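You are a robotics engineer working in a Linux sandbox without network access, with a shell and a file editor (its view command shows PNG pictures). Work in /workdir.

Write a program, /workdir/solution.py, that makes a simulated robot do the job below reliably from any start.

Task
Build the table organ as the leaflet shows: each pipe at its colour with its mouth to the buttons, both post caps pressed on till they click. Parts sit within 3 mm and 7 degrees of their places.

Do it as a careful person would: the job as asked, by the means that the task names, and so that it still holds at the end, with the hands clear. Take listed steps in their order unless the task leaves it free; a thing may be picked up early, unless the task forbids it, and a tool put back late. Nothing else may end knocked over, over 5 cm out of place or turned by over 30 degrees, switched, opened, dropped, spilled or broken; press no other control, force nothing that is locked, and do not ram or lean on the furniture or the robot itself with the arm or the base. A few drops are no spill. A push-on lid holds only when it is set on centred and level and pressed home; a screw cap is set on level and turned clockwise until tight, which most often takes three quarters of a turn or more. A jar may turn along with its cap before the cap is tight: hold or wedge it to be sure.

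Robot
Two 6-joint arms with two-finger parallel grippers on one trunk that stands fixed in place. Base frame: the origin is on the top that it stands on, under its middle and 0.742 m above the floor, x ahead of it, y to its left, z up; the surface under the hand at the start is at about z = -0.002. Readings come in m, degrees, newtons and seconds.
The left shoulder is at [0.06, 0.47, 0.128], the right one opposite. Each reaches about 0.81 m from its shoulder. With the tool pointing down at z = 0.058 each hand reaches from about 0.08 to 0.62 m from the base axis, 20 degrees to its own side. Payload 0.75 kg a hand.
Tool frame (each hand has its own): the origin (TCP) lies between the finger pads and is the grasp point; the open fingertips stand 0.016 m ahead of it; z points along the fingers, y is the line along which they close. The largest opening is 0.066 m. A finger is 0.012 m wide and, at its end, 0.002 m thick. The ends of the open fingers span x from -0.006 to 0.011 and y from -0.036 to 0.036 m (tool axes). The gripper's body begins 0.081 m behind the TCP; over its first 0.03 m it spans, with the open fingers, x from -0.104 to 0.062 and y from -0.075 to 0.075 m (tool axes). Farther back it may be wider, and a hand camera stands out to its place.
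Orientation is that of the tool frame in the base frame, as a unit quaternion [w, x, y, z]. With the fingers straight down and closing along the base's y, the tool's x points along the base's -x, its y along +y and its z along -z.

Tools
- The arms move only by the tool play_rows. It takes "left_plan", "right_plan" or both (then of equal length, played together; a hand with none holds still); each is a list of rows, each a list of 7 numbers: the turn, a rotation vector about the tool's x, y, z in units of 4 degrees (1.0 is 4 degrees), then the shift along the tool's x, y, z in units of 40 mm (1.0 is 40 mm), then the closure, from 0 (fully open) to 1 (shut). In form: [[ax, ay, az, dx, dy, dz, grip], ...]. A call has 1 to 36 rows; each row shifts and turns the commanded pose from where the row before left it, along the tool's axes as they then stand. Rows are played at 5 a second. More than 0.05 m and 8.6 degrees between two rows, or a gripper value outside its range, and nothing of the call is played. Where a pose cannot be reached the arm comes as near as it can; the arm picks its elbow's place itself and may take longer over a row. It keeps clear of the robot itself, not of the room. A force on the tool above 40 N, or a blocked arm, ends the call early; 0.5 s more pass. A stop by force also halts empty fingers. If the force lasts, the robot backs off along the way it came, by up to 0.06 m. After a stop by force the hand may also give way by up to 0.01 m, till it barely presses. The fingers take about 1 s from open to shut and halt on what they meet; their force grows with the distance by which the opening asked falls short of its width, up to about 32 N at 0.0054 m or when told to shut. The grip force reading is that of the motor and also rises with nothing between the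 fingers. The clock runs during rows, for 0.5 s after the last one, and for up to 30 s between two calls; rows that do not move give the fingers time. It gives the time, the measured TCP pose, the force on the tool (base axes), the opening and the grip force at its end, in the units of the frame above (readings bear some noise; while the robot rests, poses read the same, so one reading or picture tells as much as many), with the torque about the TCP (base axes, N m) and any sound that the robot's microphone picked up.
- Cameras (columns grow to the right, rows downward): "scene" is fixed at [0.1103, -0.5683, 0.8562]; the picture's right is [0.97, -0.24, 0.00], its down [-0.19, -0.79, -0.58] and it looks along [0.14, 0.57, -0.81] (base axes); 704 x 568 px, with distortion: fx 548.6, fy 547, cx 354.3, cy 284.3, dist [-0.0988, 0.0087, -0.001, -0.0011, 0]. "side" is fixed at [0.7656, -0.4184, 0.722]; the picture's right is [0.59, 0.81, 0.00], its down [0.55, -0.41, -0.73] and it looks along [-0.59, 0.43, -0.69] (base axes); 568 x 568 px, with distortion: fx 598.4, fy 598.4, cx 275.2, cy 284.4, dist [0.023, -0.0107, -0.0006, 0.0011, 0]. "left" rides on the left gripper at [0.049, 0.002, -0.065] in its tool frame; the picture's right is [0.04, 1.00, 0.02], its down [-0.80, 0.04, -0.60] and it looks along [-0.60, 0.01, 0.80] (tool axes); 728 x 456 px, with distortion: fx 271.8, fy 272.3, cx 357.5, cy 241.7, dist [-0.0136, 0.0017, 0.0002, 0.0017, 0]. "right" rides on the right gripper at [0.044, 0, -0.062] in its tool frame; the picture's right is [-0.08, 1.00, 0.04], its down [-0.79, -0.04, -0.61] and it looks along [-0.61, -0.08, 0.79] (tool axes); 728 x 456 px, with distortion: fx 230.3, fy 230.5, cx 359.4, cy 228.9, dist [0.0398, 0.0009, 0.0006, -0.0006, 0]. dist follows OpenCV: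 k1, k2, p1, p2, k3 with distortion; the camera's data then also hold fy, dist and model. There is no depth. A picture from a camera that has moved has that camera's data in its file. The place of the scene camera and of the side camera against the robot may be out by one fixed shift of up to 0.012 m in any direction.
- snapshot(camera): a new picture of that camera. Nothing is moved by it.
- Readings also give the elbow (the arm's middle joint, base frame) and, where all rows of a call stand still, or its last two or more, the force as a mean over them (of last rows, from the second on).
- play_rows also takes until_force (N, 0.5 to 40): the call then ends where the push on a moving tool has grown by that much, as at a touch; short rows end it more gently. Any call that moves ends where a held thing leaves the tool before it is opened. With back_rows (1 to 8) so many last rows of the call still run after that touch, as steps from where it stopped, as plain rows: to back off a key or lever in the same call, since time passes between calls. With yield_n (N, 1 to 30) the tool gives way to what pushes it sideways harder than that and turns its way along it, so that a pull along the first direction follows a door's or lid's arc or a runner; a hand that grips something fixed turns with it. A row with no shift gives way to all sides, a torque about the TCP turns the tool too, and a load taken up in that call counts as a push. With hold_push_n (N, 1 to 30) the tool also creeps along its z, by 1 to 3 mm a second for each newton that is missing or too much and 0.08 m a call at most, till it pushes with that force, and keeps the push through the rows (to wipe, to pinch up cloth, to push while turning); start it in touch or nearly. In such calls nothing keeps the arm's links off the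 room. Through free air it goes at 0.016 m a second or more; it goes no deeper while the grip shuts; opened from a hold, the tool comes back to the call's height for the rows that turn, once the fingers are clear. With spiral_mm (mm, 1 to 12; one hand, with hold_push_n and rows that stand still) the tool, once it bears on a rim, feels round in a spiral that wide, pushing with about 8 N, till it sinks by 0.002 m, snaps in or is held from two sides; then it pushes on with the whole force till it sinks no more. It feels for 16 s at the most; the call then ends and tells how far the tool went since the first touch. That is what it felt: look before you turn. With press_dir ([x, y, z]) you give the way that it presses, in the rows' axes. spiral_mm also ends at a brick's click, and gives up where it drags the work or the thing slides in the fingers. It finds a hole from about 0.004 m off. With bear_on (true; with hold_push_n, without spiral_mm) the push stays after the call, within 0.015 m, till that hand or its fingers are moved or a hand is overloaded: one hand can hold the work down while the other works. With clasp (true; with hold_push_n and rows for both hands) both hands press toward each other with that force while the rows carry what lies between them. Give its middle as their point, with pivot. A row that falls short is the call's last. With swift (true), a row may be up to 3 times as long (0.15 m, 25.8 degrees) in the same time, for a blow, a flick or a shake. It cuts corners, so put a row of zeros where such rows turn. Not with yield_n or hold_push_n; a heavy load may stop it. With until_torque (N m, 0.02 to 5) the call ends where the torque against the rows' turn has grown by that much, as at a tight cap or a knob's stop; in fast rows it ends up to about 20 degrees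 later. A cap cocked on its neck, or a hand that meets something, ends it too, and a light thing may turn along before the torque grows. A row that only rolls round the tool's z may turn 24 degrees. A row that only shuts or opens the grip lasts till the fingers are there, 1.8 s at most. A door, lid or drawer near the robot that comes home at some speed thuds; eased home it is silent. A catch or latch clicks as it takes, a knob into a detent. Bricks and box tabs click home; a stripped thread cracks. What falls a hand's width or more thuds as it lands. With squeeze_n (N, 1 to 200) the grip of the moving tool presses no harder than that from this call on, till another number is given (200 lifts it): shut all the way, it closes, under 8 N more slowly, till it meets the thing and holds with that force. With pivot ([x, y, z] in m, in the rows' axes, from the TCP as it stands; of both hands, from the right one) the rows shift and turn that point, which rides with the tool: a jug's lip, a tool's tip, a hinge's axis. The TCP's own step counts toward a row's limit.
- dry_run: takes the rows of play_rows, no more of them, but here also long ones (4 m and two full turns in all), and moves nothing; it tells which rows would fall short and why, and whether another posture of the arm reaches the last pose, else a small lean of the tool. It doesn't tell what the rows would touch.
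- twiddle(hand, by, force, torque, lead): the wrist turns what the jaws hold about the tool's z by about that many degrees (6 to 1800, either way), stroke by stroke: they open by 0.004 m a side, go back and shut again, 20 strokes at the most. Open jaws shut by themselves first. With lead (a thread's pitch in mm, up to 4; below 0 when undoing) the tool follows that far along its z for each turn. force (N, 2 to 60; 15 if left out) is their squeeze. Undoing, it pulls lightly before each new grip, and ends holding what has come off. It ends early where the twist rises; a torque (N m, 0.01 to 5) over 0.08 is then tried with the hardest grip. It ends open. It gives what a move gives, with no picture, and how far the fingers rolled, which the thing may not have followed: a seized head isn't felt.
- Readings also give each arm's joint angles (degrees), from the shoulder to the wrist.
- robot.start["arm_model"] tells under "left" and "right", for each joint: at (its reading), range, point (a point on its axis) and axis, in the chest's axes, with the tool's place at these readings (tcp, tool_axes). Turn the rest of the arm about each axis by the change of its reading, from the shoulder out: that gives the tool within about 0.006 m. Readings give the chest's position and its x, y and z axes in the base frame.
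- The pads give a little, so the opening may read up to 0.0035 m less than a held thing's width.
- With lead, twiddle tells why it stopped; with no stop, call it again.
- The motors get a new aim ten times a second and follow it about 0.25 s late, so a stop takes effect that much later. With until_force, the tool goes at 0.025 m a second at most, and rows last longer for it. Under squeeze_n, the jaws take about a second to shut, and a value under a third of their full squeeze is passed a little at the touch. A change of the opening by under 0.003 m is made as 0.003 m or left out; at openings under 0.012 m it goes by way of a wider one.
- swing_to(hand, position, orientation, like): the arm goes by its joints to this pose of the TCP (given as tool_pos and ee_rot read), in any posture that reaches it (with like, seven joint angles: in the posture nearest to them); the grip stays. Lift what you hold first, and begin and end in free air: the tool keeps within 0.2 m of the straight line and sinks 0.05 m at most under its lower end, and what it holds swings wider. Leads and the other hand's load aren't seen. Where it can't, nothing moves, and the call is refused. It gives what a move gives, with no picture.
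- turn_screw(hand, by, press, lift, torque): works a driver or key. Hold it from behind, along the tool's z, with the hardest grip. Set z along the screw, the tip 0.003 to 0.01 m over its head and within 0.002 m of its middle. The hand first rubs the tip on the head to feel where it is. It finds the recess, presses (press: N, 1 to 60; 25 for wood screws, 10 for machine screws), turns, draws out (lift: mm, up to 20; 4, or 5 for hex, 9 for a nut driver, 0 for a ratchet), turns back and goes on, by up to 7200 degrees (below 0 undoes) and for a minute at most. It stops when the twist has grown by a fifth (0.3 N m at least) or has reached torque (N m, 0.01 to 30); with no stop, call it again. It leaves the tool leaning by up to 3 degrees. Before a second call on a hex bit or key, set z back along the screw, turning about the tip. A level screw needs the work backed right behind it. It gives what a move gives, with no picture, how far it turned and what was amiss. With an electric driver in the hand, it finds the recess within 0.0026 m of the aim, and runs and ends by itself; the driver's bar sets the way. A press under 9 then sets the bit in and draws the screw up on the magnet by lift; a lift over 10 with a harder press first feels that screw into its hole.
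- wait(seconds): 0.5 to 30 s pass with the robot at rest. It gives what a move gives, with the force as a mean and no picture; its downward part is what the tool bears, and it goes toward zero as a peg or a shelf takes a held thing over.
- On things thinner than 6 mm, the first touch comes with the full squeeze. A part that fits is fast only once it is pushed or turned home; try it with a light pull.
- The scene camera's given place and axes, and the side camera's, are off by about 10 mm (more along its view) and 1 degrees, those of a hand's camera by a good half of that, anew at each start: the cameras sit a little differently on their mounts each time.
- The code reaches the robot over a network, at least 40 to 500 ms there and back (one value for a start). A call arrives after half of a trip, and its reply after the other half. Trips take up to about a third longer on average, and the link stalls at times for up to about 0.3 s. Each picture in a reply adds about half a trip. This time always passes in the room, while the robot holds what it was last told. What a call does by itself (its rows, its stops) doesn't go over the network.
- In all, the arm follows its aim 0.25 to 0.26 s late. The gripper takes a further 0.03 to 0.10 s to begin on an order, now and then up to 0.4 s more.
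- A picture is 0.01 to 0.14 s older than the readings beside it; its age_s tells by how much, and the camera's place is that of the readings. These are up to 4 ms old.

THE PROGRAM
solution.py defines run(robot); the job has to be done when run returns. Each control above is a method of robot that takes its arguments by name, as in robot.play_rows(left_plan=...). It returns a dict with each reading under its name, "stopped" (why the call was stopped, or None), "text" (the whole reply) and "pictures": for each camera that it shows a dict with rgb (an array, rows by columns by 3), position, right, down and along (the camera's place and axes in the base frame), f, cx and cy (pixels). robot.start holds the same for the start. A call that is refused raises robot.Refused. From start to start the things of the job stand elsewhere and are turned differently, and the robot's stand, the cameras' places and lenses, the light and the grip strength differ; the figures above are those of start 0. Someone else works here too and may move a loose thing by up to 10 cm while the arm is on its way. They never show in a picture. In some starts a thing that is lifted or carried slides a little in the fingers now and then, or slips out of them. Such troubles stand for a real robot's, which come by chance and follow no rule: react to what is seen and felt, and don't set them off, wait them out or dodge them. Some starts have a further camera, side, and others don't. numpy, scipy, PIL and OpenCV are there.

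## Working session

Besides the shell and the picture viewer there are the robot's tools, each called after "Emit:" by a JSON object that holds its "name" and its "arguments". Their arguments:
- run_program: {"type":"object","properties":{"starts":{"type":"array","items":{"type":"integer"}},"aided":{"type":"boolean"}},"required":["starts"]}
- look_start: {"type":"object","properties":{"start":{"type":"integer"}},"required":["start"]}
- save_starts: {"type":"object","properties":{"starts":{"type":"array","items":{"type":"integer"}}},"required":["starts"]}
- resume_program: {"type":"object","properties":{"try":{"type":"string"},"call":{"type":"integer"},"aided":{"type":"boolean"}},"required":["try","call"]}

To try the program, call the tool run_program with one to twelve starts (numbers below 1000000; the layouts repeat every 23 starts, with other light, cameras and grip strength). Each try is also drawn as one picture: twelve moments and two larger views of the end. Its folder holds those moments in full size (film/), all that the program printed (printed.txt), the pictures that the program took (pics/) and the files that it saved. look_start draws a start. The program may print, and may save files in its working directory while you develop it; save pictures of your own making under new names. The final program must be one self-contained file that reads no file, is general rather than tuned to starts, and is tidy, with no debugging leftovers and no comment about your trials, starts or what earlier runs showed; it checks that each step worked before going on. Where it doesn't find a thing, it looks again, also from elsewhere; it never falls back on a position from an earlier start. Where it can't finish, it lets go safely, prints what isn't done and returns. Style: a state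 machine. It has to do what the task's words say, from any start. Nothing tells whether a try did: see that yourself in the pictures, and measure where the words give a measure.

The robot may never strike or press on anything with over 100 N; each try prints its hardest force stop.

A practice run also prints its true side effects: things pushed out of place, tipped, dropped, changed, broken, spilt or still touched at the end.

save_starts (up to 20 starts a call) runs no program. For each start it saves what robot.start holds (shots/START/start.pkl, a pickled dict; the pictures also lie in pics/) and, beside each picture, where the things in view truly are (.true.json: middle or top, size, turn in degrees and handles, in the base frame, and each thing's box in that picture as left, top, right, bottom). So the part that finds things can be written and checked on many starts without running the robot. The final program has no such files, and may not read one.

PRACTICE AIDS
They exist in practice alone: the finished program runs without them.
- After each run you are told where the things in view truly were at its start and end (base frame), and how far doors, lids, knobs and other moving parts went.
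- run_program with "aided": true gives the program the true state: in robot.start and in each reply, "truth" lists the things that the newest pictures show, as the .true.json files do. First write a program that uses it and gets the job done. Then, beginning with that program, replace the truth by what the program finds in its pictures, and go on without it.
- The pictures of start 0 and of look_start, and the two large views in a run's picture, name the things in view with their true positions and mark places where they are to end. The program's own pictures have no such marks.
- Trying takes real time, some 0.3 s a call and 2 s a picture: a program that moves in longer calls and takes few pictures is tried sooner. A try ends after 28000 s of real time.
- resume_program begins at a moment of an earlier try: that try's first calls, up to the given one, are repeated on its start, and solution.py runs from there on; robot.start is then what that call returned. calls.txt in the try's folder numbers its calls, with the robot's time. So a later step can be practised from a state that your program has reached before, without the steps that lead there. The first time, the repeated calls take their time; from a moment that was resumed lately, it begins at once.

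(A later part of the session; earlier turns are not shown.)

Emit:
{"name": "run_program", "arguments": {"starts": [12,13,14,17,18], "aided": true}}

```text
start 12: the program ran to its end; ended at 2772 s after 1437 calls; force stops 0; side effects: none; picture: runs/021_start12/film.png
truly, at the start (base frame, m): pipe rack middle [0.269, 0.016, 0.013], turned 89.0 degrees; red tipped pipe middle [0.459, -0.336, 0.091], turned 88.0 degrees; organ button middle [0.36, 0.22, 0.019], turned 37.0 degrees; orange tipped pipe middle [0.466, 0.376, 0.082], turned 89.0 degrees; organ button middle [0.36, 0.273, 0.019], turned -91.0 degrees; yellow tipped pipe middle [0.46, -0.284, 0.076], turned -96.0 degrees; organ button middle [0.318, 0.344, 0.019], turned -71.0 degrees; green tipped pipe middle [0.465, 0.324, 0.072], turned -96.0 degrees; organ button middle [0.388, 0.408, 0.019], turned 59.0 degrees; teal tipped pipe middle [0.461, -0.18, 0.065], turned 89.0 degrees; organ button middle [0.338, -0.144, 0.019], turned 12.0 degrees; blue tipped pipe middle [0.465, 0.272, 0.06], turned 89.0 degrees; organ button middle [0.356, -0.231, 0.019], turned -54.0 degrees; purple tipped pipe middle [0.464, 0.219, 0.055], turned 89.0 degrees; organ button middle [0.337, -0.284, 0.019], turned -26.0 degrees; white tipped pipe middle [0.46, -0.232, 0.052], turned 174.0 degrees
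truly, at the end (base frame, m): pipe rack middle [0.429, 0.022, 0.101], turned 91.0 degrees; red tipped pipe middle [0.429, 0.118, 0.123], turned -89.0 degrees; organ button middle [0.362, 0.063, 0.047], turned 127.0 degrees; orange tipped pipe middle [0.429, 0.091, 0.114], turned -89.0 degrees; organ button middle [0.363, 0.035, 0.047], turned 53.0 degrees; yellow tipped pipe middle [0.429, 0.063, 0.107], turned -89.0 degrees; organ button middle [0.41, 0.142, 0.053], turned -17.0 degrees; green tipped pipe middle [0.429, 0.035, 0.103], turned -89.0 degrees; organ button middle [0.362, 0.09, 0.047], turned 0.0 degrees; teal tipped pipe middle [0.429, 0.009, 0.096], turned -89.0 degrees; organ button middle [0.363, -0.075, 0.047], turned -3.0 degrees; blue tipped pipe middle [0.43, -0.02, 0.091], turned -89.0 degrees; organ button middle [0.363, -0.02, 0.047], turned -174.0 degrees; purple tipped pipe middle [0.43, -0.047, 0.086], turned -89.0 degrees; organ button middle [0.363, 0.008, 0.047], turned -131.0 degrees; white tipped pipe middle [0.43, -0.074, 0.083], turned -90.0 degrees
the held thing left the tool
Setback: the green pipe does not sit in its place
Setback: the green pipe was not seen in its place
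Setback: the left arm was stopped: the held thing left the tool
Setback: the left arm was stopped: the held thing left the tool
Setback: the left arm was stopped: the held thing left the tool
Setback: the white button cannot be taken where it is
Setback: the white button cannot be taken where it is
Setback: the white button cannot be taken where it is
Setback: the white button cannot be taken where it is
Setback: the white button cannot be taken where it is
Setback: the white button cannot be taken where it is
Setback: the white button cannot be taken where it is
Setback: the white button cannot be taken where it is
Setback: the white button cannot be taken where it is
Setback: the white button cannot be taken where it is
Setback: the white button cannot be taken where it is
Setback: the white button cannot be taken where it is
Setback: the white button cannot be taken where it is
Setback: the white button cannot be taken where it is
Setback: the white button cannot be taken where it is
Setback: the white button cannot be taken where it is
Setback: the white button cannot be taken where it is
Setback: the white button cannot be taken where it is
Setback: the white button cannot be taken where it is
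Setback: the white button cannot be taken where it is
Setback: the white button cannot be taken where it is
Setback: the white button cannot be taken where it is
Setback: the white button cannot be taken where it is
Setback: the white button cannot be taken where it is
Setback: the white button cannot be taken where it is
Setback: the white button cannot be taken where it is
Setback: the white button cannot be taken where it is
Setback: the white button cannot be taken where it is
Setback: the white button cannot be taken where it is
Setback: the white button cannot be taken where it is
Setback: the white button cannot be taken where it is
Setback: the white button cannot be taken where it is
Setback: the white button cannot be taken where it is
Setback: the white button cannot be taken where it is
Setback: the white button cannot be taken where it is
Setback: the white button cannot be taken where it is
Setback: the white button cannot be taken where it is
Setback: the white button cannot be taken where it is
Setback: the white button cannot be taken where it is
Setback: the white button cannot be taken where it is
Not done: button 1

start 13: the program ran to its end; ended at 4508 s after 2100 calls; force stops 0; side effects: organ pipe orange was dropped, not set down; picture: runs/021_start13/film.png
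truly, at the start (base frame, m): pipe rack middle [0.267, 0.023, 0.017], turned 92.0 degrees; red tipped pipe middle [0.45, -0.279, 0.095], turned -89.0 degrees; organ button middle [0.399, 0.198, 0.023], turned 95.0 degrees; orange tipped pipe middle [0.449, -0.226, 0.086], turned -5.0 degrees; organ button middle [0.321, 0.267, 0.023], turned -42.0 degrees; yellow tipped pipe middle [0.45, -0.331, 0.079], turned -83.0 degrees; organ button middle [0.372, 0.282, 0.023], turned 147.0 degrees; green tipped pipe middle [0.445, 0.226, 0.076], turned 91.0 degrees; organ button middle [0.388, 0.405, 0.023], turned -28.0 degrees; teal tipped pipe middle [0.449, -0.174, 0.069], turned -95.0 degrees; organ button middle [0.348, -0.152, 0.023], turned 0.0 degrees; blue tipped pipe middle [0.444, 0.33, 0.064], turned 0.0 degrees; organ button middle [0.373, -0.266, 0.023], turned -31.0 degrees; purple tipped pipe middle [0.444, 0.383, 0.059], turned 4.0 degrees; organ button middle [0.416, -0.31, 0.023], turned -54.0 degrees; white tipped pipe middle [0.445, 0.278, 0.056], turned 180.0 degrees
truly, at the end (base frame, m): pipe rack middle [0.415, 0.022, 0.105], turned 90.0 degrees; red tipped pipe middle [0.414, 0.119, 0.127], turned -90.0 degrees; organ button middle [0.348, 0.119, 0.051], turned 155.0 degrees; orange tipped pipe middle [0.457, -0.139, 0.015], turned 180.0 degrees; organ button middle [0.348, 0.037, 0.051], turned -97.0 degrees; yellow tipped pipe middle [0.415, 0.064, 0.111], turned -90.0 degrees; organ button middle [0.348, 0.064, 0.051], turned 124.0 degrees; green tipped pipe middle [0.415, 0.037, 0.107], turned -90.0 degrees; organ button middle [0.348, 0.092, 0.051], turned -88.0 degrees; teal tipped pipe middle [0.415, 0.009, 0.1], turned -90.0 degrees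; organ button middle [0.348, -0.019, 0.051], turned -74.0 degrees; blue tipped pipe middle [0.415, -0.019, 0.095], turned -90.0 degrees; organ button middle [0.348, 0.009, 0.051], turned 45.0 degrees; purple tipped pipe middle [0.415, -0.046, 0.09], turned -90.0 degrees; organ button middle [0.348, -0.046, 0.051], turned 6.0 degrees; white tipped pipe middle [0.415, -0.074, 0.087], turned -90.0 degrees
Setback: the left arm was stopped: the held thing left the tool
Setback: the brass cap has left the fingers
Setback: the right arm was stopped: the held thing left the tool
Setback: the orange pipe cannot be taken where it is
Setback: the orange pipe cannot be taken where it is
Setback: the orange pipe cannot be taken where it is
Setback: the orange pipe cannot be taken where it is
Setback: the orange pipe cannot be taken where it is
Setback: the orange pipe was not found
Setback: the orange pipe cannot be taken where it is
Setback: the left arm was stopped: the held thing left the tool
Setback: the left arm was stopped: the held thing left the tool
Setback: the left arm was stopped: the held thing left the tool
Setback: the orange pipe cannot be taken where it is
Setback: the orange pipe cannot be taken where it is
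Setback: the orange pipe cannot be taken where it is
Setback: the orange pipe cannot be taken where it is
Setback: the orange pipe was not seen in its place
ttr(self.robot, control)(**arguments)
                 ~~~~~~~~~~~~~~~~~~~~~~~~~~~~^^^^^^^^^^^^^
  File "solution.py", line 2355, in call
    if Rec.t>globals().get('TMAX',1e9): raise RuntimeError('time up')
                                        ^^^^^^^^^^^^^^^^^^^^^^^^^^^^^
RuntimeError: time up

start 14: the program ran to its end; ended at 2286 s after 1167 calls; force stops 0; side effects: none; picture: runs/021_start14/film.png
truly, at the start (base frame, m): pipe rack middle [0.246, 0.002, 0.019], turned 88.0 degrees; red tipped pipe middle [0.409, -0.263, 0.097], turned 85.0 degrees; organ button middle [0.376, 0.196, 0.025], turned -47.0 degrees; orange tipped pipe middle [0.4, -0.368, 0.088], turned 85.0 degrees; organ button middle [0.414, 0.221, 0.025], turned 159.0 degrees; yellow tipped pipe middle [0.464, 0.348, 0.081], turned -1.0 degrees; organ button middle [0.403, 0.274, 0.025], turned -167.0 degrees; green tipped pipe middle [0.405, -0.315, 0.077], turned 85.0 degrees; organ button middle [0.406, 0.369, 0.025], turned -46.0 degrees; teal tipped pipe middle [0.459, 0.295, 0.071], turned 85.0 degrees; organ button middle [0.382, -0.223, 0.025], turned 163.0 degrees; blue tipped pipe middle [0.45, 0.19, 0.065], turned 88.0 degrees; organ button middle [0.325, -0.27, 0.025], turned -174.0 degrees; purple tipped pipe middle [0.414, -0.21, 0.06], turned 178.0 degrees; organ button middle [0.38, -0.279, 0.025], turned 65.0 degrees; white tipped pipe middle [0.455, 0.243, 0.058], turned -89.0 degrees
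truly, at the end (base frame, m): pipe rack middle [0.4, -0.009, 0.107], turned 85.0 degrees; red tipped pipe middle [0.408, 0.088, 0.129], turned -95.0 degrees; organ button middle [0.336, 0.038, 0.053], turned 42.0 degrees; orange tipped pipe middle [0.406, 0.06, 0.12], turned -95.0 degrees; organ button middle [0.339, 0.066, 0.053], turned 160.0 degrees; yellow tipped pipe middle [0.403, 0.032, 0.113], turned -95.0 degrees; organ button middle [0.334, 0.01, 0.053], turned 131.0 degrees; green tipped pipe middle [0.4, 0.005, 0.109], turned -95.0 degrees; organ button middle [0.341, 0.093, 0.053], turned 146.0 degrees; teal tipped pipe middle [0.399, -0.023, 0.102], turned -95.0 degrees; organ button middle [0.327, -0.072, 0.053], turned 163.0 degrees; blue tipped pipe middle [0.396, -0.051, 0.097], turned -95.0 degrees; organ button middle [0.332, -0.017, 0.053], turned 65.0 degrees; purple tipped pipe middle [0.394, -0.079, 0.092], turned -95.0 degrees; organ button middle [0.329, -0.045, 0.053], turned 78.0 degrees; white tipped pipe middle [0.392, -0.106, 0.089], turned -95.0 degrees
Setback: the left arm was stopped: the held thing left the tool
Setback: the right arm was stopped: the held thing left the tool
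Setback: the right arm was stopped: the held thing left the tool
Setback: the right arm was stopped: stopped in row 7 (right hand): the held thing left the tool; the commanded pose is now the measured one
Setback: the white button has shifted in the fingers
Setback: the left arm was stopped: the held thing left the tool
Setback: the right arm was stopped: the held thing left the tool
The organ is built.

start 17: the program ran to its end; ended at 2233 s after 1069 calls; force stops 0; side effects: none; picture: runs/021_start17/film.png
truly, at the start (base frame, m): pipe rack middle [0.227, -0.028, 0.014], turned 99.0 degrees; red tipped pipe middle [0.473, -0.311, 0.096], turned 99.0 degrees; organ button middle [0.347, 0.171, 0.021], turned -71.0 degrees; orange tipped pipe middle [0.481, -0.365, 0.086], turned 99.0 degrees; organ button middle [0.311, 0.249, 0.021], turned -31.0 degrees; yellow tipped pipe middle [0.392, 0.209, 0.079], turned -75.0 degrees; organ button middle [0.229, 0.28, 0.021], turned -89.0 degrees; green tipped pipe middle [0.366, 0.371, 0.075], turned -75.0 degrees; organ button middle [0.302, 0.354, 0.021], turned 24.0 degrees; teal tipped pipe middle [0.456, -0.203, 0.068], turned 105.0 degrees; organ button middle [0.43, -0.173, 0.021], turned -134.0 degrees; blue tipped pipe middle [0.464, -0.257, 0.063], turned -177.0 degrees; organ button middle [0.4, -0.24, 0.021], turned 175.0 degrees; purple tipped pipe middle [0.383, 0.263, 0.057], turned 15.0 degrees; organ button middle [0.405, -0.33, 0.021], turned -48.0 degrees; white tipped pipe middle [0.375, 0.317, 0.055], turned 99.0 degrees
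truly, at the end (base frame, m): pipe rack middle [0.387, -0.001, 0.105], turned 99.0 degrees; red tipped pipe middle [0.371, 0.098, 0.128], turned -81.0 degrees; organ button middle [0.308, 0.059, 0.049], turned 50.0 degrees; orange tipped pipe middle [0.376, 0.07, 0.119], turned -81.0 degrees; organ button middle [0.316, 0.002, 0.049], turned 106.0 degrees; yellow tipped pipe middle [0.381, 0.042, 0.112], turned -81.0 degrees; organ button middle [0.303, 0.088, 0.049], turned 162.0 degrees; green tipped pipe middle [0.385, 0.013, 0.108], turned -81.0 degrees; organ button middle [0.312, 0.031, 0.049], turned -59.0 degrees; teal tipped pipe middle [0.39, -0.015, 0.101], turned -81.0 degrees; organ button middle [0.334, -0.111, 0.049], turned -178.0 degrees; blue tipped pipe middle [0.394, -0.044, 0.096], turned -81.0 degrees; organ button middle [0.326, -0.055, 0.049], turned 87.0 degrees; purple tipped pipe middle [0.398, -0.072, 0.09], turned -81.0 degrees; organ button middle [0.321, -0.026, 0.049], turned 40.0 degrees; white tipped pipe middle [0.403, -0.101, 0.087], turned -81.0 degrees
Setback: the left arm was stopped: stopped in row 7 (left hand): the held thing left the tool; the commanded pose is now the measured one
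Setback: the left arm was stopped: the held thing left the tool
Setback: the left arm was stopped: the held thing left the tool
Setback: the orange pipe could not be made out at its seat
Setback: the orange pipe could not be made out at its seat
Setback: the left arm was stopped: the held thing left the tool
Setback: the left arm was stopped: the held thing left the tool
Setback: the white button does not sit in its place
Setback: the left arm was stopped: the held thing left the tool
The organ is built.

start 18: the program ran to its end; ended at 4501 s after 2333 calls; force stops 0; side effects: the hand isn't clear of organ pipe teal; picture: runs/021_start18/film.png
truly, at the start (base frame, m): pipe rack middle [0.237, -0.029, 0.013], turned 92.0 degrees; red tipped pipe middle [0.43, -0.218, 0.09], turned -82.0 degrees; organ button middle [0.356, 0.173, 0.019], turned -8.0 degrees; orange tipped pipe middle [0.416, 0.174, 0.081], turned -90.0 degrees; organ button middle [0.29, 0.224, 0.019], turned -66.0 degrees; yellow tipped pipe middle [0.432, -0.269, 0.074], turned 92.0 degrees; organ button middle [0.357, 0.246, 0.019], turned 112.0 degrees; green tipped pipe middle [0.435, -0.371, 0.07], turned 92.0 degrees; organ button middle [0.336, 0.341, 0.019], turned -87.0 degrees; teal tipped pipe middle [0.412, 0.276, 0.064], turned 94.0 degrees; organ button middle [0.327, -0.221, 0.019], turned 152.0 degrees; blue tipped pipe middle [0.411, 0.328, 0.059], turned 93.0 degrees; organ button middle [0.392, -0.246, 0.019], turned 178.0 degrees; purple tipped pipe middle [0.414, 0.225, 0.054], turned 92.0 degrees; organ button middle [0.313, -0.316, 0.019], turned 32.0 degrees; white tipped pipe middle [0.434, -0.32, 0.051], turned 92.0 degrees
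truly, at the end (base frame, m): pipe rack middle [0.421, -0.02, 0.083], turned 63.0 degrees; red tipped pipe middle [0.156, -0.04, 0.009], turned 2.0 degrees; organ button middle [0.355, 0.174, 0.019], turned -8.0 degrees; orange tipped pipe middle [0.168, -0.166, 0.008], turned -151.0 degrees; organ button middle [0.289, 0.225, 0.019], turned -66.0 degrees; yellow tipped pipe middle [0.276, 0.243, 0.011], turned -68.0 degrees; organ button middle [0.357, 0.247, 0.019], turned 112.0 degrees; green tipped pipe middle [0.342, 0.056, 0.053], turned -155.0 degrees; organ button middle [0.336, 0.342, 0.019], turned -87.0 degrees; teal tipped pipe middle [0.219, -0.117, 0.064], turned 179.0 degrees; organ button middle [0.327, -0.222, 0.019], turned 125.0 degrees; blue tipped pipe middle [0.41, 0.331, 0.059], turned 92.0 degrees; organ button middle [0.391, -0.245, 0.019], turned 178.0 degrees; purple tipped pipe middle [0.417, 0.223, 0.053], turned 91.0 degrees; organ button middle [0.312, -0.315, 0.019], turned 32.0 degrees; white tipped pipe middle [0.432, -0.32, 0.051], turned 92.0 degrees
the yellow pipe could not be made out at its seat
Setback: the yellow pipe could not be made out at its seat
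Setback: the yellow pipe could not be made out at its seat
Setback: the yellow pipe was not seen in its place
Setback: the yellow pipe could not be made out at its seat
Setback: the yellow pipe could not be made out at its seat
Setback: the yellow pipe could not be made out at its seat
Setback: the yellow pipe was not seen in its place
Setback: the yellow pipe could not be made out at its seat
Setback: the orange pipe was not seen in its place
Setback: the orange pipe could not be made out at its seat
Setback: the orange pipe could not be made out at its seat
Setback: the orange pipe could not be made out at its seat
Setback: the orange pipe was not seen in its place
Setback: the orange pipe could not be made out at its seat
Setback: the orange pipe could not be made out at its seat
Setback: the orange pipe could not be made out at its seat
Setback: the orange pipe was not seen in its place
Setback: the orange pipe could not be made out at its seat
Setback: the red pipe was not seen in its place
Setback: the red pipe could not be made out at its seat
Setback: the red pipe could not be made out at its seat
Setback: the red pipe could not be made out at its seat
Setback: the red pipe was not seen in its place
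Setback: the red pipe could not be made out at its seat
Setback: the red pipe could not be made out at its seat
Setback: the red pipe could not be made out at its seat
Setback: the red pipe was not seen in its place
Setback: the red pipe could not be made out at its seat
Setback: the teal pipe was not seen in its place
Setback: the teal pipe could not be made out at its seat
Setback: the teal pipe could not be made out at its seat
Setback: the teal pipe could not be made out at its seat
Setback: the teal pipe was not seen in its place
Setback: the teal pipe did not go in
Setback: the teal pipe could not be made out at its seat
Setback: the teal pipe could not be made out at its seat
Setback: the teal pipe could not be made out at its seat
Setback: the teal pipe could not be made out at its seat
Setback: the teal pipe could not be made out at its seat
ttr(self.robot, control)(**arguments)
                 ~~~~~~~~~~~~~~~~~~~~~~~~~~~~^^^^^^^^^^^^^
  File "solution.py", line 2355, in call
    if Rec.t>globals().get('TMAX',1e9): raise RuntimeError('time up')
                                        ^^^^^^^^^^^^^^^^^^^^^^^^^^^^^
RuntimeError: time up
```

```bash
cd /workdir; ./sb 021_start18 | head -24; ./sb 021_start12 | head -16;  ./sb 021_start13 | head -8; ./sb 021_start14 021_start17
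```

```text
== 021_start18 2334 4500.9 cpu 383.09 
147   SETBACK chain no way was found to bring the brass cap to its seat
168   DROP brass cap at [ -0.41 137.98 90.9 ] [ 0. -0. 1.]
170   SETBACK play the left arm was stopped: the held thing left the tool
193   SETBACK inspect the brass cap does not sit in its place
200   SETBACK chain no way was found to bring the brass cap to its seat
200   SETBACK chain no way was found to bring the brass cap to its seat
200   SETBACK chain no way was found to bring the brass cap to its seat
200   SETBACK pick the brass cap cannot be taken where it is
210   SETBACK chain no way was found to bring the brass cap to its seat
210   SETBACK chain no way was found to bring the brass cap to its seat
214   SETBACK chain no way was found to bring the brass cap to its seat
214   SETBACK chain no way was found to bring the brass cap to its seat
214   SETBACK chain no way was found to bring the brass cap to its seat
214   SETBACK pick the brass cap cannot be taken where it is
224   SETBACK chain no way was found to bring the brass cap to its seat
224   SETBACK chain no way was found to bring the brass cap to its seat
224   SETBACK chain no way was found to bring the brass cap to its seat
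224   SETBACK pick the brass cap cannot be taken where it is
245   SETBACK play the left arm was stopped: stopped in row 16 (left hand): the arm was blocked; the commanded pose is n
322   SETBACK pick the brass cap was not seen in its place
354   SETBACK chain no way was found to bring the brass cap to its seat
354   SETBACK chain no way was found to bring the brass cap to its seat
391   SETBACK lower the brass cap could not be made out at its seat
== 021_start12 1437 2772.1 cpu 294.45 Not done: button 1
154   DROP brass cap at [-225.06 312.02 143.76] [-0.69 0.71 0.14]
156   SETBACK play the left arm was stopped: the held thing left the tool
175   SETBACK chain no way was found to bring the brass cap to its seat
175   SETBACK chain no way was found to bring the brass cap to its seat
179   SETBACK chain no way was found to bring the brass cap to its seat
179   SETBACK chain no way was found to bring the brass cap to its seat
283   DROP green pipe at [ 0.72 12.36 156.54] [-0. 0.01 1. ]
285   SETBACK play the left arm was stopped: the held thing left the tool
305   SETBACK inspect the green pipe does not sit in its place
388   SETBACK pick the green pipe was not seen in its place
526   DROP orange pipe at [ 57.91 264.01 193.4 ] [-0.48 0.13 0.87]
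528   SETBACK play the left arm was stopped: the held thing left the tool
901   DROP white button at [-66.9 38.34 164.3 ] [ 0.05 -0.09 0.99]
903   SETBACK play the left arm was stopped: the held thing left the tool
942   DROP white button at [-69.77 13.85 30.67] [-0. -0. 1.]
== 021_start13 2101 4507.6 cpu 840.50 
170   DROP brass cap at [ 0.28 137.94 84.83] [-0.01 0. 1. ]
172   SETBACK play the left arm was stopped: the held thing left the tool
175   SETBACK play the left arm was stopped: stopped in row 7 (left hand): the held thing left the tool; the commanded p
178   SETBACK plan the brass cap has left the fingers
342   DROP orange pipe at [ 7.68 -197.74 207.82] [ 0.19 -0.51 0.84]
344   SETBACK play the right arm was stopped: the held thing left the tool
446   SETBACK chain no way was found to bring the orange pipe to its seat
== 021_start14 1167 2285.6 cpu 156.38 The organ is built.
170   DROP brass cap at [-161.5 147.87 -32.69] [-0.74 -0.67 0.02]
172   SETBACK play the left arm was stopped: the held thing left the tool
359   DROP orange pipe at [ 83.89 -183.28 209.8 ] [-0.53 -0.31 0.78]
361   SETBACK play the right arm was stopped: the held thing left the tool
446   DROP orange pipe at [-0.19 71.36 89.74] [0. 0.01 1. ]
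448   SETBACK play the right arm was stopped: the held thing left the tool
748   SETBACK play the right arm was stopped: stopped in row 7 (right hand): the held thing left the tool; the commanded
860   SETBACK lower the white button has shifted in the fingers
969   DROP white button at [-70.25 101.94 25.26] [0. 0.01 1. ]
971   SETBACK play the left arm was stopped: the held thing left the tool
1020   DROP white button at [ 3.9 -284.06 28.78] [0.05 0.02 1. ]
1022   SETBACK play the right arm was stopped: the held thing left the tool
748   STOPPED play_rows stopped in row 7 (right hand): the held thing left the tool; the commanded pose is now the measured one
== 021_start17 1069 2232.5 cpu 142.45 The organ is built.
157   SETBACK play the left arm was stopped: stopped in row 7 (left hand): the held thing left the tool; the commanded p
189   DROP brass cap at [-102.08 209.86 30.87] [ 0.35 -0.93 0.13]
191   SETBACK play the left arm was stopped: the held thing left the tool
403   DROP orange pipe at [ 0.33 72.87 137.48] [ 0. -0. 1.]
405   SETBACK play the left arm was stopped: the held thing left the tool
421   SETBACK lower the orange pipe could not be made out at its seat
443   SETBACK lower the orange pipe could not be made out at its seat
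474   DROP orange pipe at [ 0.19 73.2 130.01] [ 0.01 -0. 1. ]
476   SETBACK play the left arm was stopped: the held thing left the tool
741   DROP white button at [-66.88 13.84 120.07] [-0.01 -0.01 1. ]
743   SETBACK play the left arm was stopped: the held thing left the tool
764   SETBACK inspect the white button does not sit in its place
834   DROP white button at [-69.93 43.41 32.33] [-0.01 0.01 1. ]
836   SETBACK play the left arm was stopped: the held thing left the tool
877   SETBACK chain no way was found to bring the white button to its seat
877   SETBACK chain no way was found to bring the white button to its seat
157   STOPPED play_rows stopped in row 7 (left hand): the held thing left the tool; the commanded pose is now the measured one
```

View /workdir/runs/021_start18/film.png

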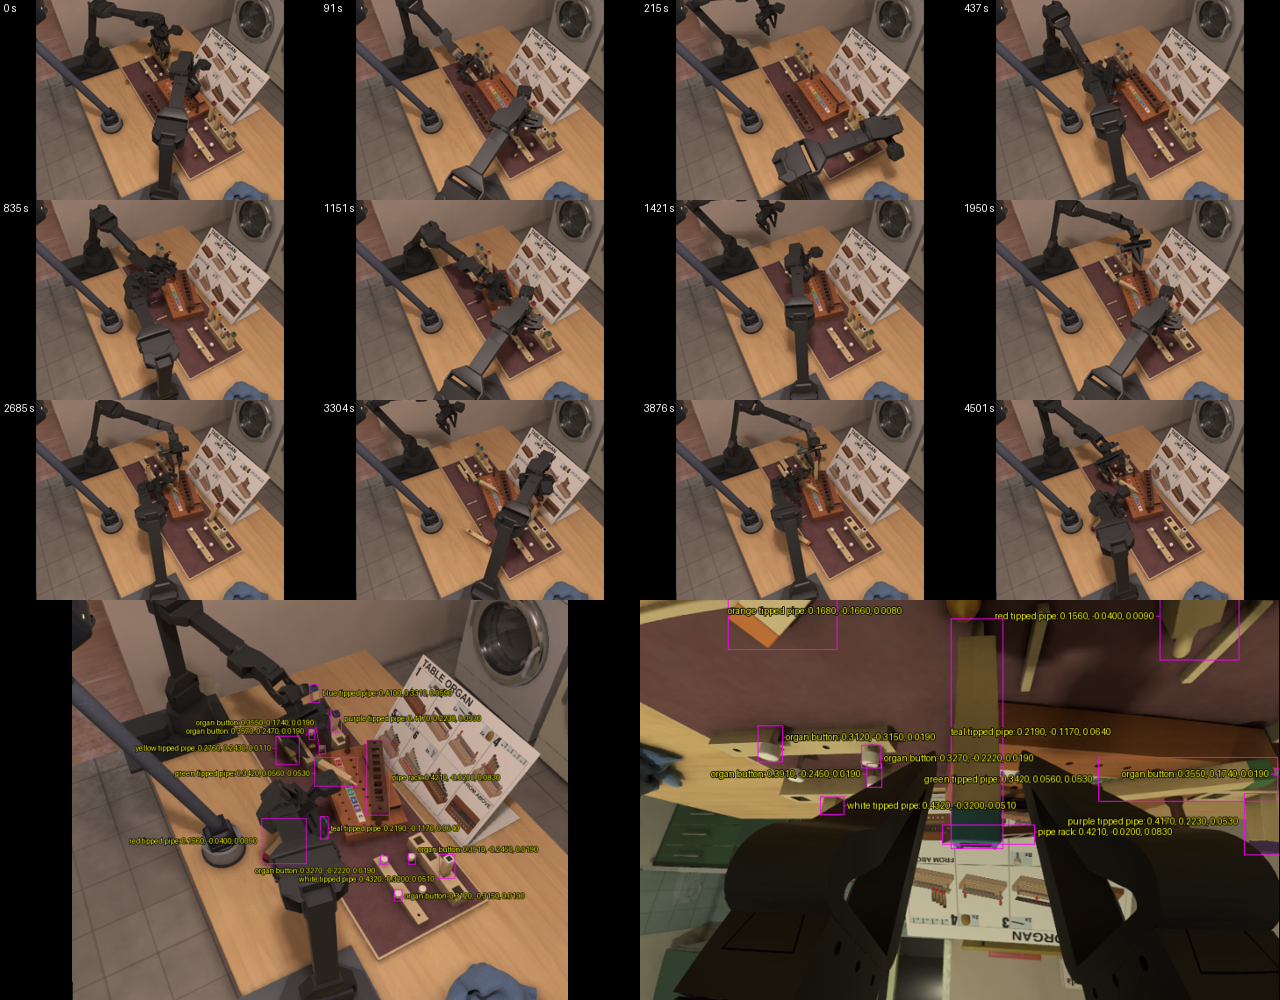

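```bash
cd /workdir; ./lg 021_start17 145 185 "TEXT|travel|  sight" | cut -c1-170; echo; ./lg 021_start14 735 775 "TEXT|travel|  sight" | cut -c1-170; echo;  ./lg 021_start18 140 246 "TEXT|  sight|  line|SETBACK chain" | cut -c1-170
```

```text
148 p47 confirm True [4.1 -7.0 -2.9] [2.2 2.2 30.6] [-156.4 236.3 -36.]
148 p47 STATE pick left cap cpu 40
148 p47 chain l(h10 p60 a-0)
151 p48 confirm True [0.0 -0.0 3.0] [2.4 0.5 -0.2] [-156.3 236.2 -32.4]
152 p48 line l 15 err(tool) [0.2 -0.8 0.3 0.3 -0.3 -0.2]
153 p48 line l 11 err(tool) [0.1 -0.6 -0.6 0.2 -0.2 -0.2]
154 p48 grip l 16.60
155 p48 line l 35 err(tool) [1.0 0.2 2.4 0. 0.7 0.1]
155 p48 STATE plan left cap cpu 41
156 p49 chain l(h10 p62 a-0)
156 p49 STATE present left cap cpu 41
157 p49 STOPPED play_rows stopped in row 7 (left hand): the held thing left the tool; the commanded pose is now the measured one
157 p49 SETBACK play the left arm was stopped: stopped in row 7 (left hand): the held thing left the tool; the commanded pose is now the measured one
157 p49 STATE recover left cap cpu 41
161 p49 line l 25 err(tool) [-0.0 0.4 0.9 -0. 0.2 0.1]
167 p50 board [-0.4 0.0 0. 0. 0. 0.0]
167 p50 STATE find left cap cpu 42
173 p52 spot brass cap False [-144. 244. -36.] [0.1 -0.9 0.0] 
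176 p53 confirm True [1.5 4.3 -5.4] [5.9 6.5 92.1] [-153.7 236.4 -40.1]
176 p53 STATE pick left cap cpu 43
176 p53 chain l(h10 p90 a-0) resting l(h10 p-45 a180)
180 p54 confirm True [-2. -3.9 6.0] [-7.7 7.0 -87.1] [-145.6 243.9 -33.8]
180 p54 STATE pick left cap cpu 45
180 p54 chain l(h10 p60 a-0)
183 p55 confirm True [0.6 -0.8 1.6] [-4.9 -0.8 -1.3] [-144.8 243.0 -33.1]
184 p55 line l 16 err(tool) [-0.2 -0.5 -0.7 -0.1 0.2 0.0]
185 p55 line l 12 err(tool) [-0.2 0.0 1.2 -0.1 -0.3 0.0]

738 p202 line r 26 err(tool) [-0.9 0.6 -0.6 -0.0 -0.0 -0.0]
739 p202 line r 12 err(tool) [0.3 -0.2 -0.4 0.0 -0. -0.0]
741 p202 line r 28 err(tool) [0.9 -1.0 0.7 -0.3 0.0 0.0]
741 p202 STATE pick white pipe cpu 105
741 p202 mouth False [0.8 -0.9 0. -5.5] [0.8 -0.9 0. -5.5]
741 p202 chain r(h86 p-65 a-90)
744 p203 confirm True [-1.0 -2.4 -8.9] [-0.0 -0.2 -3.0] [-119.3 32.9 -35.2]
745 p203 line r 31 err(tool) [-2.7 -1.4 -0.0 -0.0 -0.1 0.0]
746 p203 line r 16 err(tool) [0.7 -0.3 -0.5 0.0 -0.1 0.0]
747 p203 grip r 18.30
748 p203 STOPPED play_rows stopped in row 7 (right hand): the held thing left the tool; the commanded pose is now the measured one
748 p203 SETBACK play the right arm was stopped: stopped in row 7 (right hand): the held thing left the tool; the commanded pose is now the measured one
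748 p203 STATE recover white pipe cpu 106
752 p203 line r 25 err(tool) [-0.8 0.1 0.1 -0.1 0.0 0.1]
756 p204 board [0.2 -0.0 0. 0. 0. -0.1]
756 p204 STATE find white pipe cpu 107
763 p206 spot white pipe True [-47. -56. 1.] [-0. 0.0 1.] [0.2 -0.2 0. 0.]
766 p207 confirm False [0. 0. 0.] [0. 0. 0.] [-46.9 -55.6 1.2]
769 p208 confirm False [0. 0. 0.] [0. 0. 0.] [-46.9 -55.6 1.2]
769 p208 spot white pipe False [-121. 27. -35.] [-0.8 -0.5 0.0] [0. 0. -0.9 -0.8]
772 p209 confirm True [0.5 -0.0 -3.0] [4.2 0.1 1.9] [-121.9 28.0 -36.1]
772 p209 STATE pick white pipe cpu 110
775 p210 mouth True [0. 0. -0.9 -0.8] [0.9 -1.5 -0.8 0.]
775 p210 chain l(h69 p115 a90) meeting r(h86 p-15 a-90)

140 p42 STOPPED play_rows stopped in row 3 (right hand): it sank and bears again, or is held from two sides; the commanded pose is now the measured one
141 p42 feel moved [0.7 0.1 -17.8] False
142 p43 measure own [0.0 0.6 -18.4 -0.9 -0.1 0.1] d [-0.0 0. -0.0] doubt 0.57
143 p44 measure l [0.0 0.4 -18.3 -0.5 -0.0 0.1] d [-0. 0.0 -0.0] doubt 0.24
143 p44 STATE release rack cpu 39
145 p44 STATE inspect rack cpu 39
147 p46 board [-0.1 0.0 0. 0. 0. 0.0]
147 p46 measure l [-0.0 0.4 -18.4 0.2 -0.0 0.1] d [0. 0. -0.] doubt 1.00
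147 p46 measure r [-0.1 0.4 -18.3 0.2 -0.0 0.2] d [0.4 -0.2 0.7] doubt 0.28
147 p46 STATE pick left cap cpu 39
147 p46 chain l(h9 p60 a-0)
150 p46 travel l 3 [-82. 14. 118. 18. 75. 27.] err [0.2 -0.6 0.3]
151 p47 confirm True [-0.2 0.7 -1.5] [-2.0 1.1 -1.9] [-224.5 290.9 -48.0]
154 p47 grip l 15.80
155 p47 STATE plan left cap cpu 41
156 p48 chain l(h12 p59 a0)
156 p48 STATE present left cap cpu 41
158 p48 travel l 3 [-69. 15. 103. 69. 61. -108.] err [-0.3 -0.5 1.8]
159 p49 measure own [-2.1 -1.4 27.1 0.7 -0.0 -0.1] d [-0.3 0.0 0.0] doubt 1.21
161 p49 travel r 3 [40. 40. 62. 61. 66. -123.] err [-1.5 0.6 0.7]
163 p50 measure r [-3.5 -1.5 27.2 2.6 0. -0.1] d [-0.5 0.5 -0.0] doubt 0.47
163 p50 STATE lower left cap cpu 42
165 p51 measure own [-0.2 0.5 10.3 -0.8 -0.3 0.] d [-0.0 0.0 0.0] doubt 1.12
166 p52 measure r [0.9 0.6 10.2 -1.8 -0.5 -0.0] d [0.4 -0.6 0.0] doubt 0.39
168 p52 DROP brass cap at [-0.4 137.9 90.9] [0. -0. 1.]
170 p52 SETBACK play the left arm was stopped: the held thing left the tool
170 p52 STATE recover left cap cpu 42
176 p52 travel l 3 [-28. -30. 114. -4. 83. 17.] err [0.7 -0.3 0.4]
178 p52 travel r 2 [65. 21. 68. -8. 83. 48.] err [0.3 -0.2 -0.1]
179 p53 board [0.2 0.1 0. 0. 0. 0.0]
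179 p53 STATE inspect left cap cpu 43
181 p55 board [0.1 0.0 0. 0. 0. 0.]
181 p55 measure left FAILED
181 p55 measure right FAILED
183 p55 travel r 2 [28. -30. 114. 4. 83. -17.] err [-0.4 0.9 0.0]
185 p55 travel l 2 [-71. 11. 107. 65. 60. -106.] err [-0.5 0.2 -0.3]
187 p56 measure left FAILED
189 p56 travel l 2 [-28. -30. 114. -4. 83. 17.] err [-0.1 0.1 0.4]
192 p56 travel r 3 [79. 38. 80. -91. 56. -150.] err [0.5 -1.2 -0.5]
193 p57 measure r [-1.8 4.0 -17.5 -0.0 1.5 -0.0] d [-0.1 -0.0 -0.0] doubt 1.63
193 p57 SETBACK inspect the brass cap does not sit in its place
193 p57 STATE recover left cap cpu 45
196 p57 travel r 2 [82. 22. 80. -43. 81. -42.] err [0.2 -0.6 0.2]
197 p58 board [0.1 -0.1 0. 0. 0. 0.0]
199 p58 travel l 2 [-50. 11. 90. 1. 62. 143.] err [-0.1 0.5 -0.3]
200 p59 confirm True [-8.1 -0.0 -54.1] [-87.8 -2.2 -0.0] [-10.9 130.7 8.7]
200 p59 STATE pick left cap cpu 46
200 p59 SETBACK pick the brass cap cannot be taken where it is
200 p59 STATE recover left cap cpu 48
203 p59 travel r 2 [82. 22. 80. -43. 81. -43.] err [0.1 0.5 2.6]
204 p60 board [-0.1 0.2 0. 0. 0. 0.0]
206 p60 travel l 4 [-61. 5. 122. 52. 29. 141.] err [0.9 0.0 -1.5]
207 p61 confirm False [0. 0. 0.] [0. 0. 0.] [-10.9 130.7 8.7]
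209 p61 travel l 2 [-67. 8. 130. 99. 34. 5.] err [0.8 -0.6 0.7]
210 p62 confirm True [4.2 -1.9 3.6] [-5.5 -0.2 8.4] [-4.8 128.5 13.8]
210 p62 STATE pick left cap cpu 50
210 p62 chain l(h9 p75 a-60)
213 p62 travel l 4 [-71. 18. 122. 92. 51. 123.] err [0.0 0.5 -0.5]
214 p63 confirm True [6.8 -2.2 -8.8] [6.4 10.2 103.7] [11.1 141.0 2.2]
214 p63 STATE pick left cap cpu 53
214 p63 SETBACK pick the brass cap cannot be taken where it is
214 p63 STATE recover left cap cpu 55
219 p63 travel r 2 [82. 22. 80. -43. 81. -43.] err [-0.9 0.5 0.6]
220 p64 board [0.2 -0.3 0. 0. 0. 0.0]
222 p64 travel l 4 [-59. 6. 125. 70. 20. 72.] err [0.7 1.1 -0.2]
224 p65 confirm True [-1.9 -0.1 6.1] [-7.7 -2.8 -85.2] [3.7 126.8 9.7]
224 p65 STATE pick left cap cpu 56
224 p65 SETBACK pick the brass cap cannot be taken where it is
224 p65 STATE recover left cap cpu 58
227 p65 travel r 2 [82. 21. 81. -43. 81. -43.] err [-0.4 0.4 -1.2]
228 p66 board [-0.1 0.0 0. 0. 0. -0.0]
230 p66 travel l 4 [-67. 11. 117. 62. 40. 100.] err [-1.1 0.6 -1.1]
231 p67 confirm True [0.8 -1.8 -1.8] [2.5 0.9 30.5] [8.9 128.7 7.3]
231 p67 STATE pick left cap cpu 60
231 p67 chain l(h9 p-30 a180)
234 p67 travel r 2 [28. -30. 114. 4. 83. -17.] err [-0.0 0.7 0.1]
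236 p67 travel l 3 [-60. 10. 129. 117. 27. -136.] err [-0.4 0.6 -1.0]
237 p68 confirm True [0.9 2.1 -4.7] [0.4 0.3 2.7] [10.3 131.4 2.1]
240 p68 grip l 16.40
243 p68 STATE plan left cap cpu 62
244 p69 measure left FAILED
244 p69 chain l(h7 p-29 a-180)
244 p69 STATE present left cap cpu 62
245 p69 STOPPED play_rows stopped in row 16 (left hand): the arm was blocked; the commanded pose is now the measured one
245 p69 SETBACK play the left arm was stopped: stopped in row 16 (left hand): the arm was blocked; the commanded pose is now the measured one
245 p69 STATE recover left cap cpu 62
```

```bash
cd /workdir; ./lg 021_start18 236 262 "TEXT|SETBACK chain" | cut -c1-170; cat dev/tr.py; ./py dev/tr.py 021_start18 rack 230 262; ./py dev/vf.py 021_start18 3 500 67:f 68:f 69:f 70:f 71:f 72:f
```

```text
236 p67 travel l 3 [-60. 10. 129. 117. 27. -136.] err [-0.4 0.6 -1.0]
237 p68 confirm True [0.9 2.1 -4.7] [0.4 0.3 2.7] [10.3 131.4 2.1]
238 p68 line l 19 err(tool) [0.1 -0.1 -0.2 0.0 0.1 0.1]
239 p68 line l 11 err(tool) [-5.4 -0.7 -1.2 0.2 -0.7 -0.3]
240 p68 grip l 16.40
241 p68 line l 20 err(tool) [9.9 -0.6 3.7 -0.3 1.2 0.0]
242 p68 line l 20 err(tool) [3.5 -0.8 -0.2 0.2 0.1 0.5]
243 p68 line l 80 err(tool) [8.8 1.5 1.5 -0.3 1.1 1.5]
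243 p68 STATE plan left cap cpu 62
244 p69 sight brass cap l 69 0.3 27 [-1.9 -0.9 -0.8 -0.0 0.5 -0.1]
244 p69 sight brass cap l 69 0.4 31 [-4.5 -2.1 4.7 0.4 -3.6 -0.3]
244 p69 measure left FAILED
244 p69 chain l(h7 p-29 a-180)
244 p69 STATE present left cap cpu 62
245 p69 STOPPED play_rows stopped in row 16 (left hand): the arm was blocked; the commanded pose is now the measured one
245 p69 SETBACK play the left arm was stopped: stopped in row 16 (left hand): the arm was blocked; the commanded pose is now the measured one
245 p69 STATE recover left cap cpu 62
249 p69 line l 25 err(tool) [0.5 0.9 -0.6 -0.2 -0.0 -0.1]
251 p69 travel l 2 [-28. -30. 114. -4. 83. 17.] err [-0.3 1.6 1.0]
253 p69 travel r 2 [65. 21. 68. -8. 83. 48.] err [-1.7 2.2 -0.0]
254 p70 sight brown chest r 70 0.6 623 [-0.3 -0.7 -0.0 0.1 -0.2 -0.0]
254 p70 sight brown chest r 70 0.2 89 [0.7 1.8 -1.7 -0.1 -0.0 0.5]
254 p70 board [-4.1 16.1 0. 0. 0. -12.]
254 p70 sight brown chest r 70 0.7 546 [-0.3 -0.8 0.0 0.1 -0.3 -0.0]
254 p70 board [-0.2 -0.6 0. 0. 0. -0.0]
254 p70 STATE find left cap cpu 63
256 p70 travel l 2 [-41. -10. 115. -15. 48. -15.] err [0.9 0.6 1.3]
260 p71 travel l 2 [-41. -10. 115. -15. 48. -15.] err [-0.9 0.0 -0.5]
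261 p72 spot brass cap False [-107. 219. -16.] [0.9 0.0 0.2] 
# tr.py run name from to : true places over time
from vf import *
L=loadall(f'/workdir/runs/{sys.argv[1]}/calls.pkl'); last=None; print(len(L))
for n,(name,k,r) in enumerate(L):
    if int(sys.argv[3])<=n<=int(sys.argv[4]) and name=='snapshot' and isinstance(r,dict) and r.get('truth'):
        t=[t for t in r['truth'] if sys.argv[2] in t['name']]
        if t:
            v=np.r_[1e3*np.array(t[0]['centre']),t[0]['yaw'],t[0]['tilt']]
            if last is None or norm((v-last)[:3])>3: print(n,v.round().astype(int),end='; '); last=v
2334
231 [392 -23  99  92   0]; 244 [373 -11 136  99  18]; 254 [410 -15  84  69   7]; 
```

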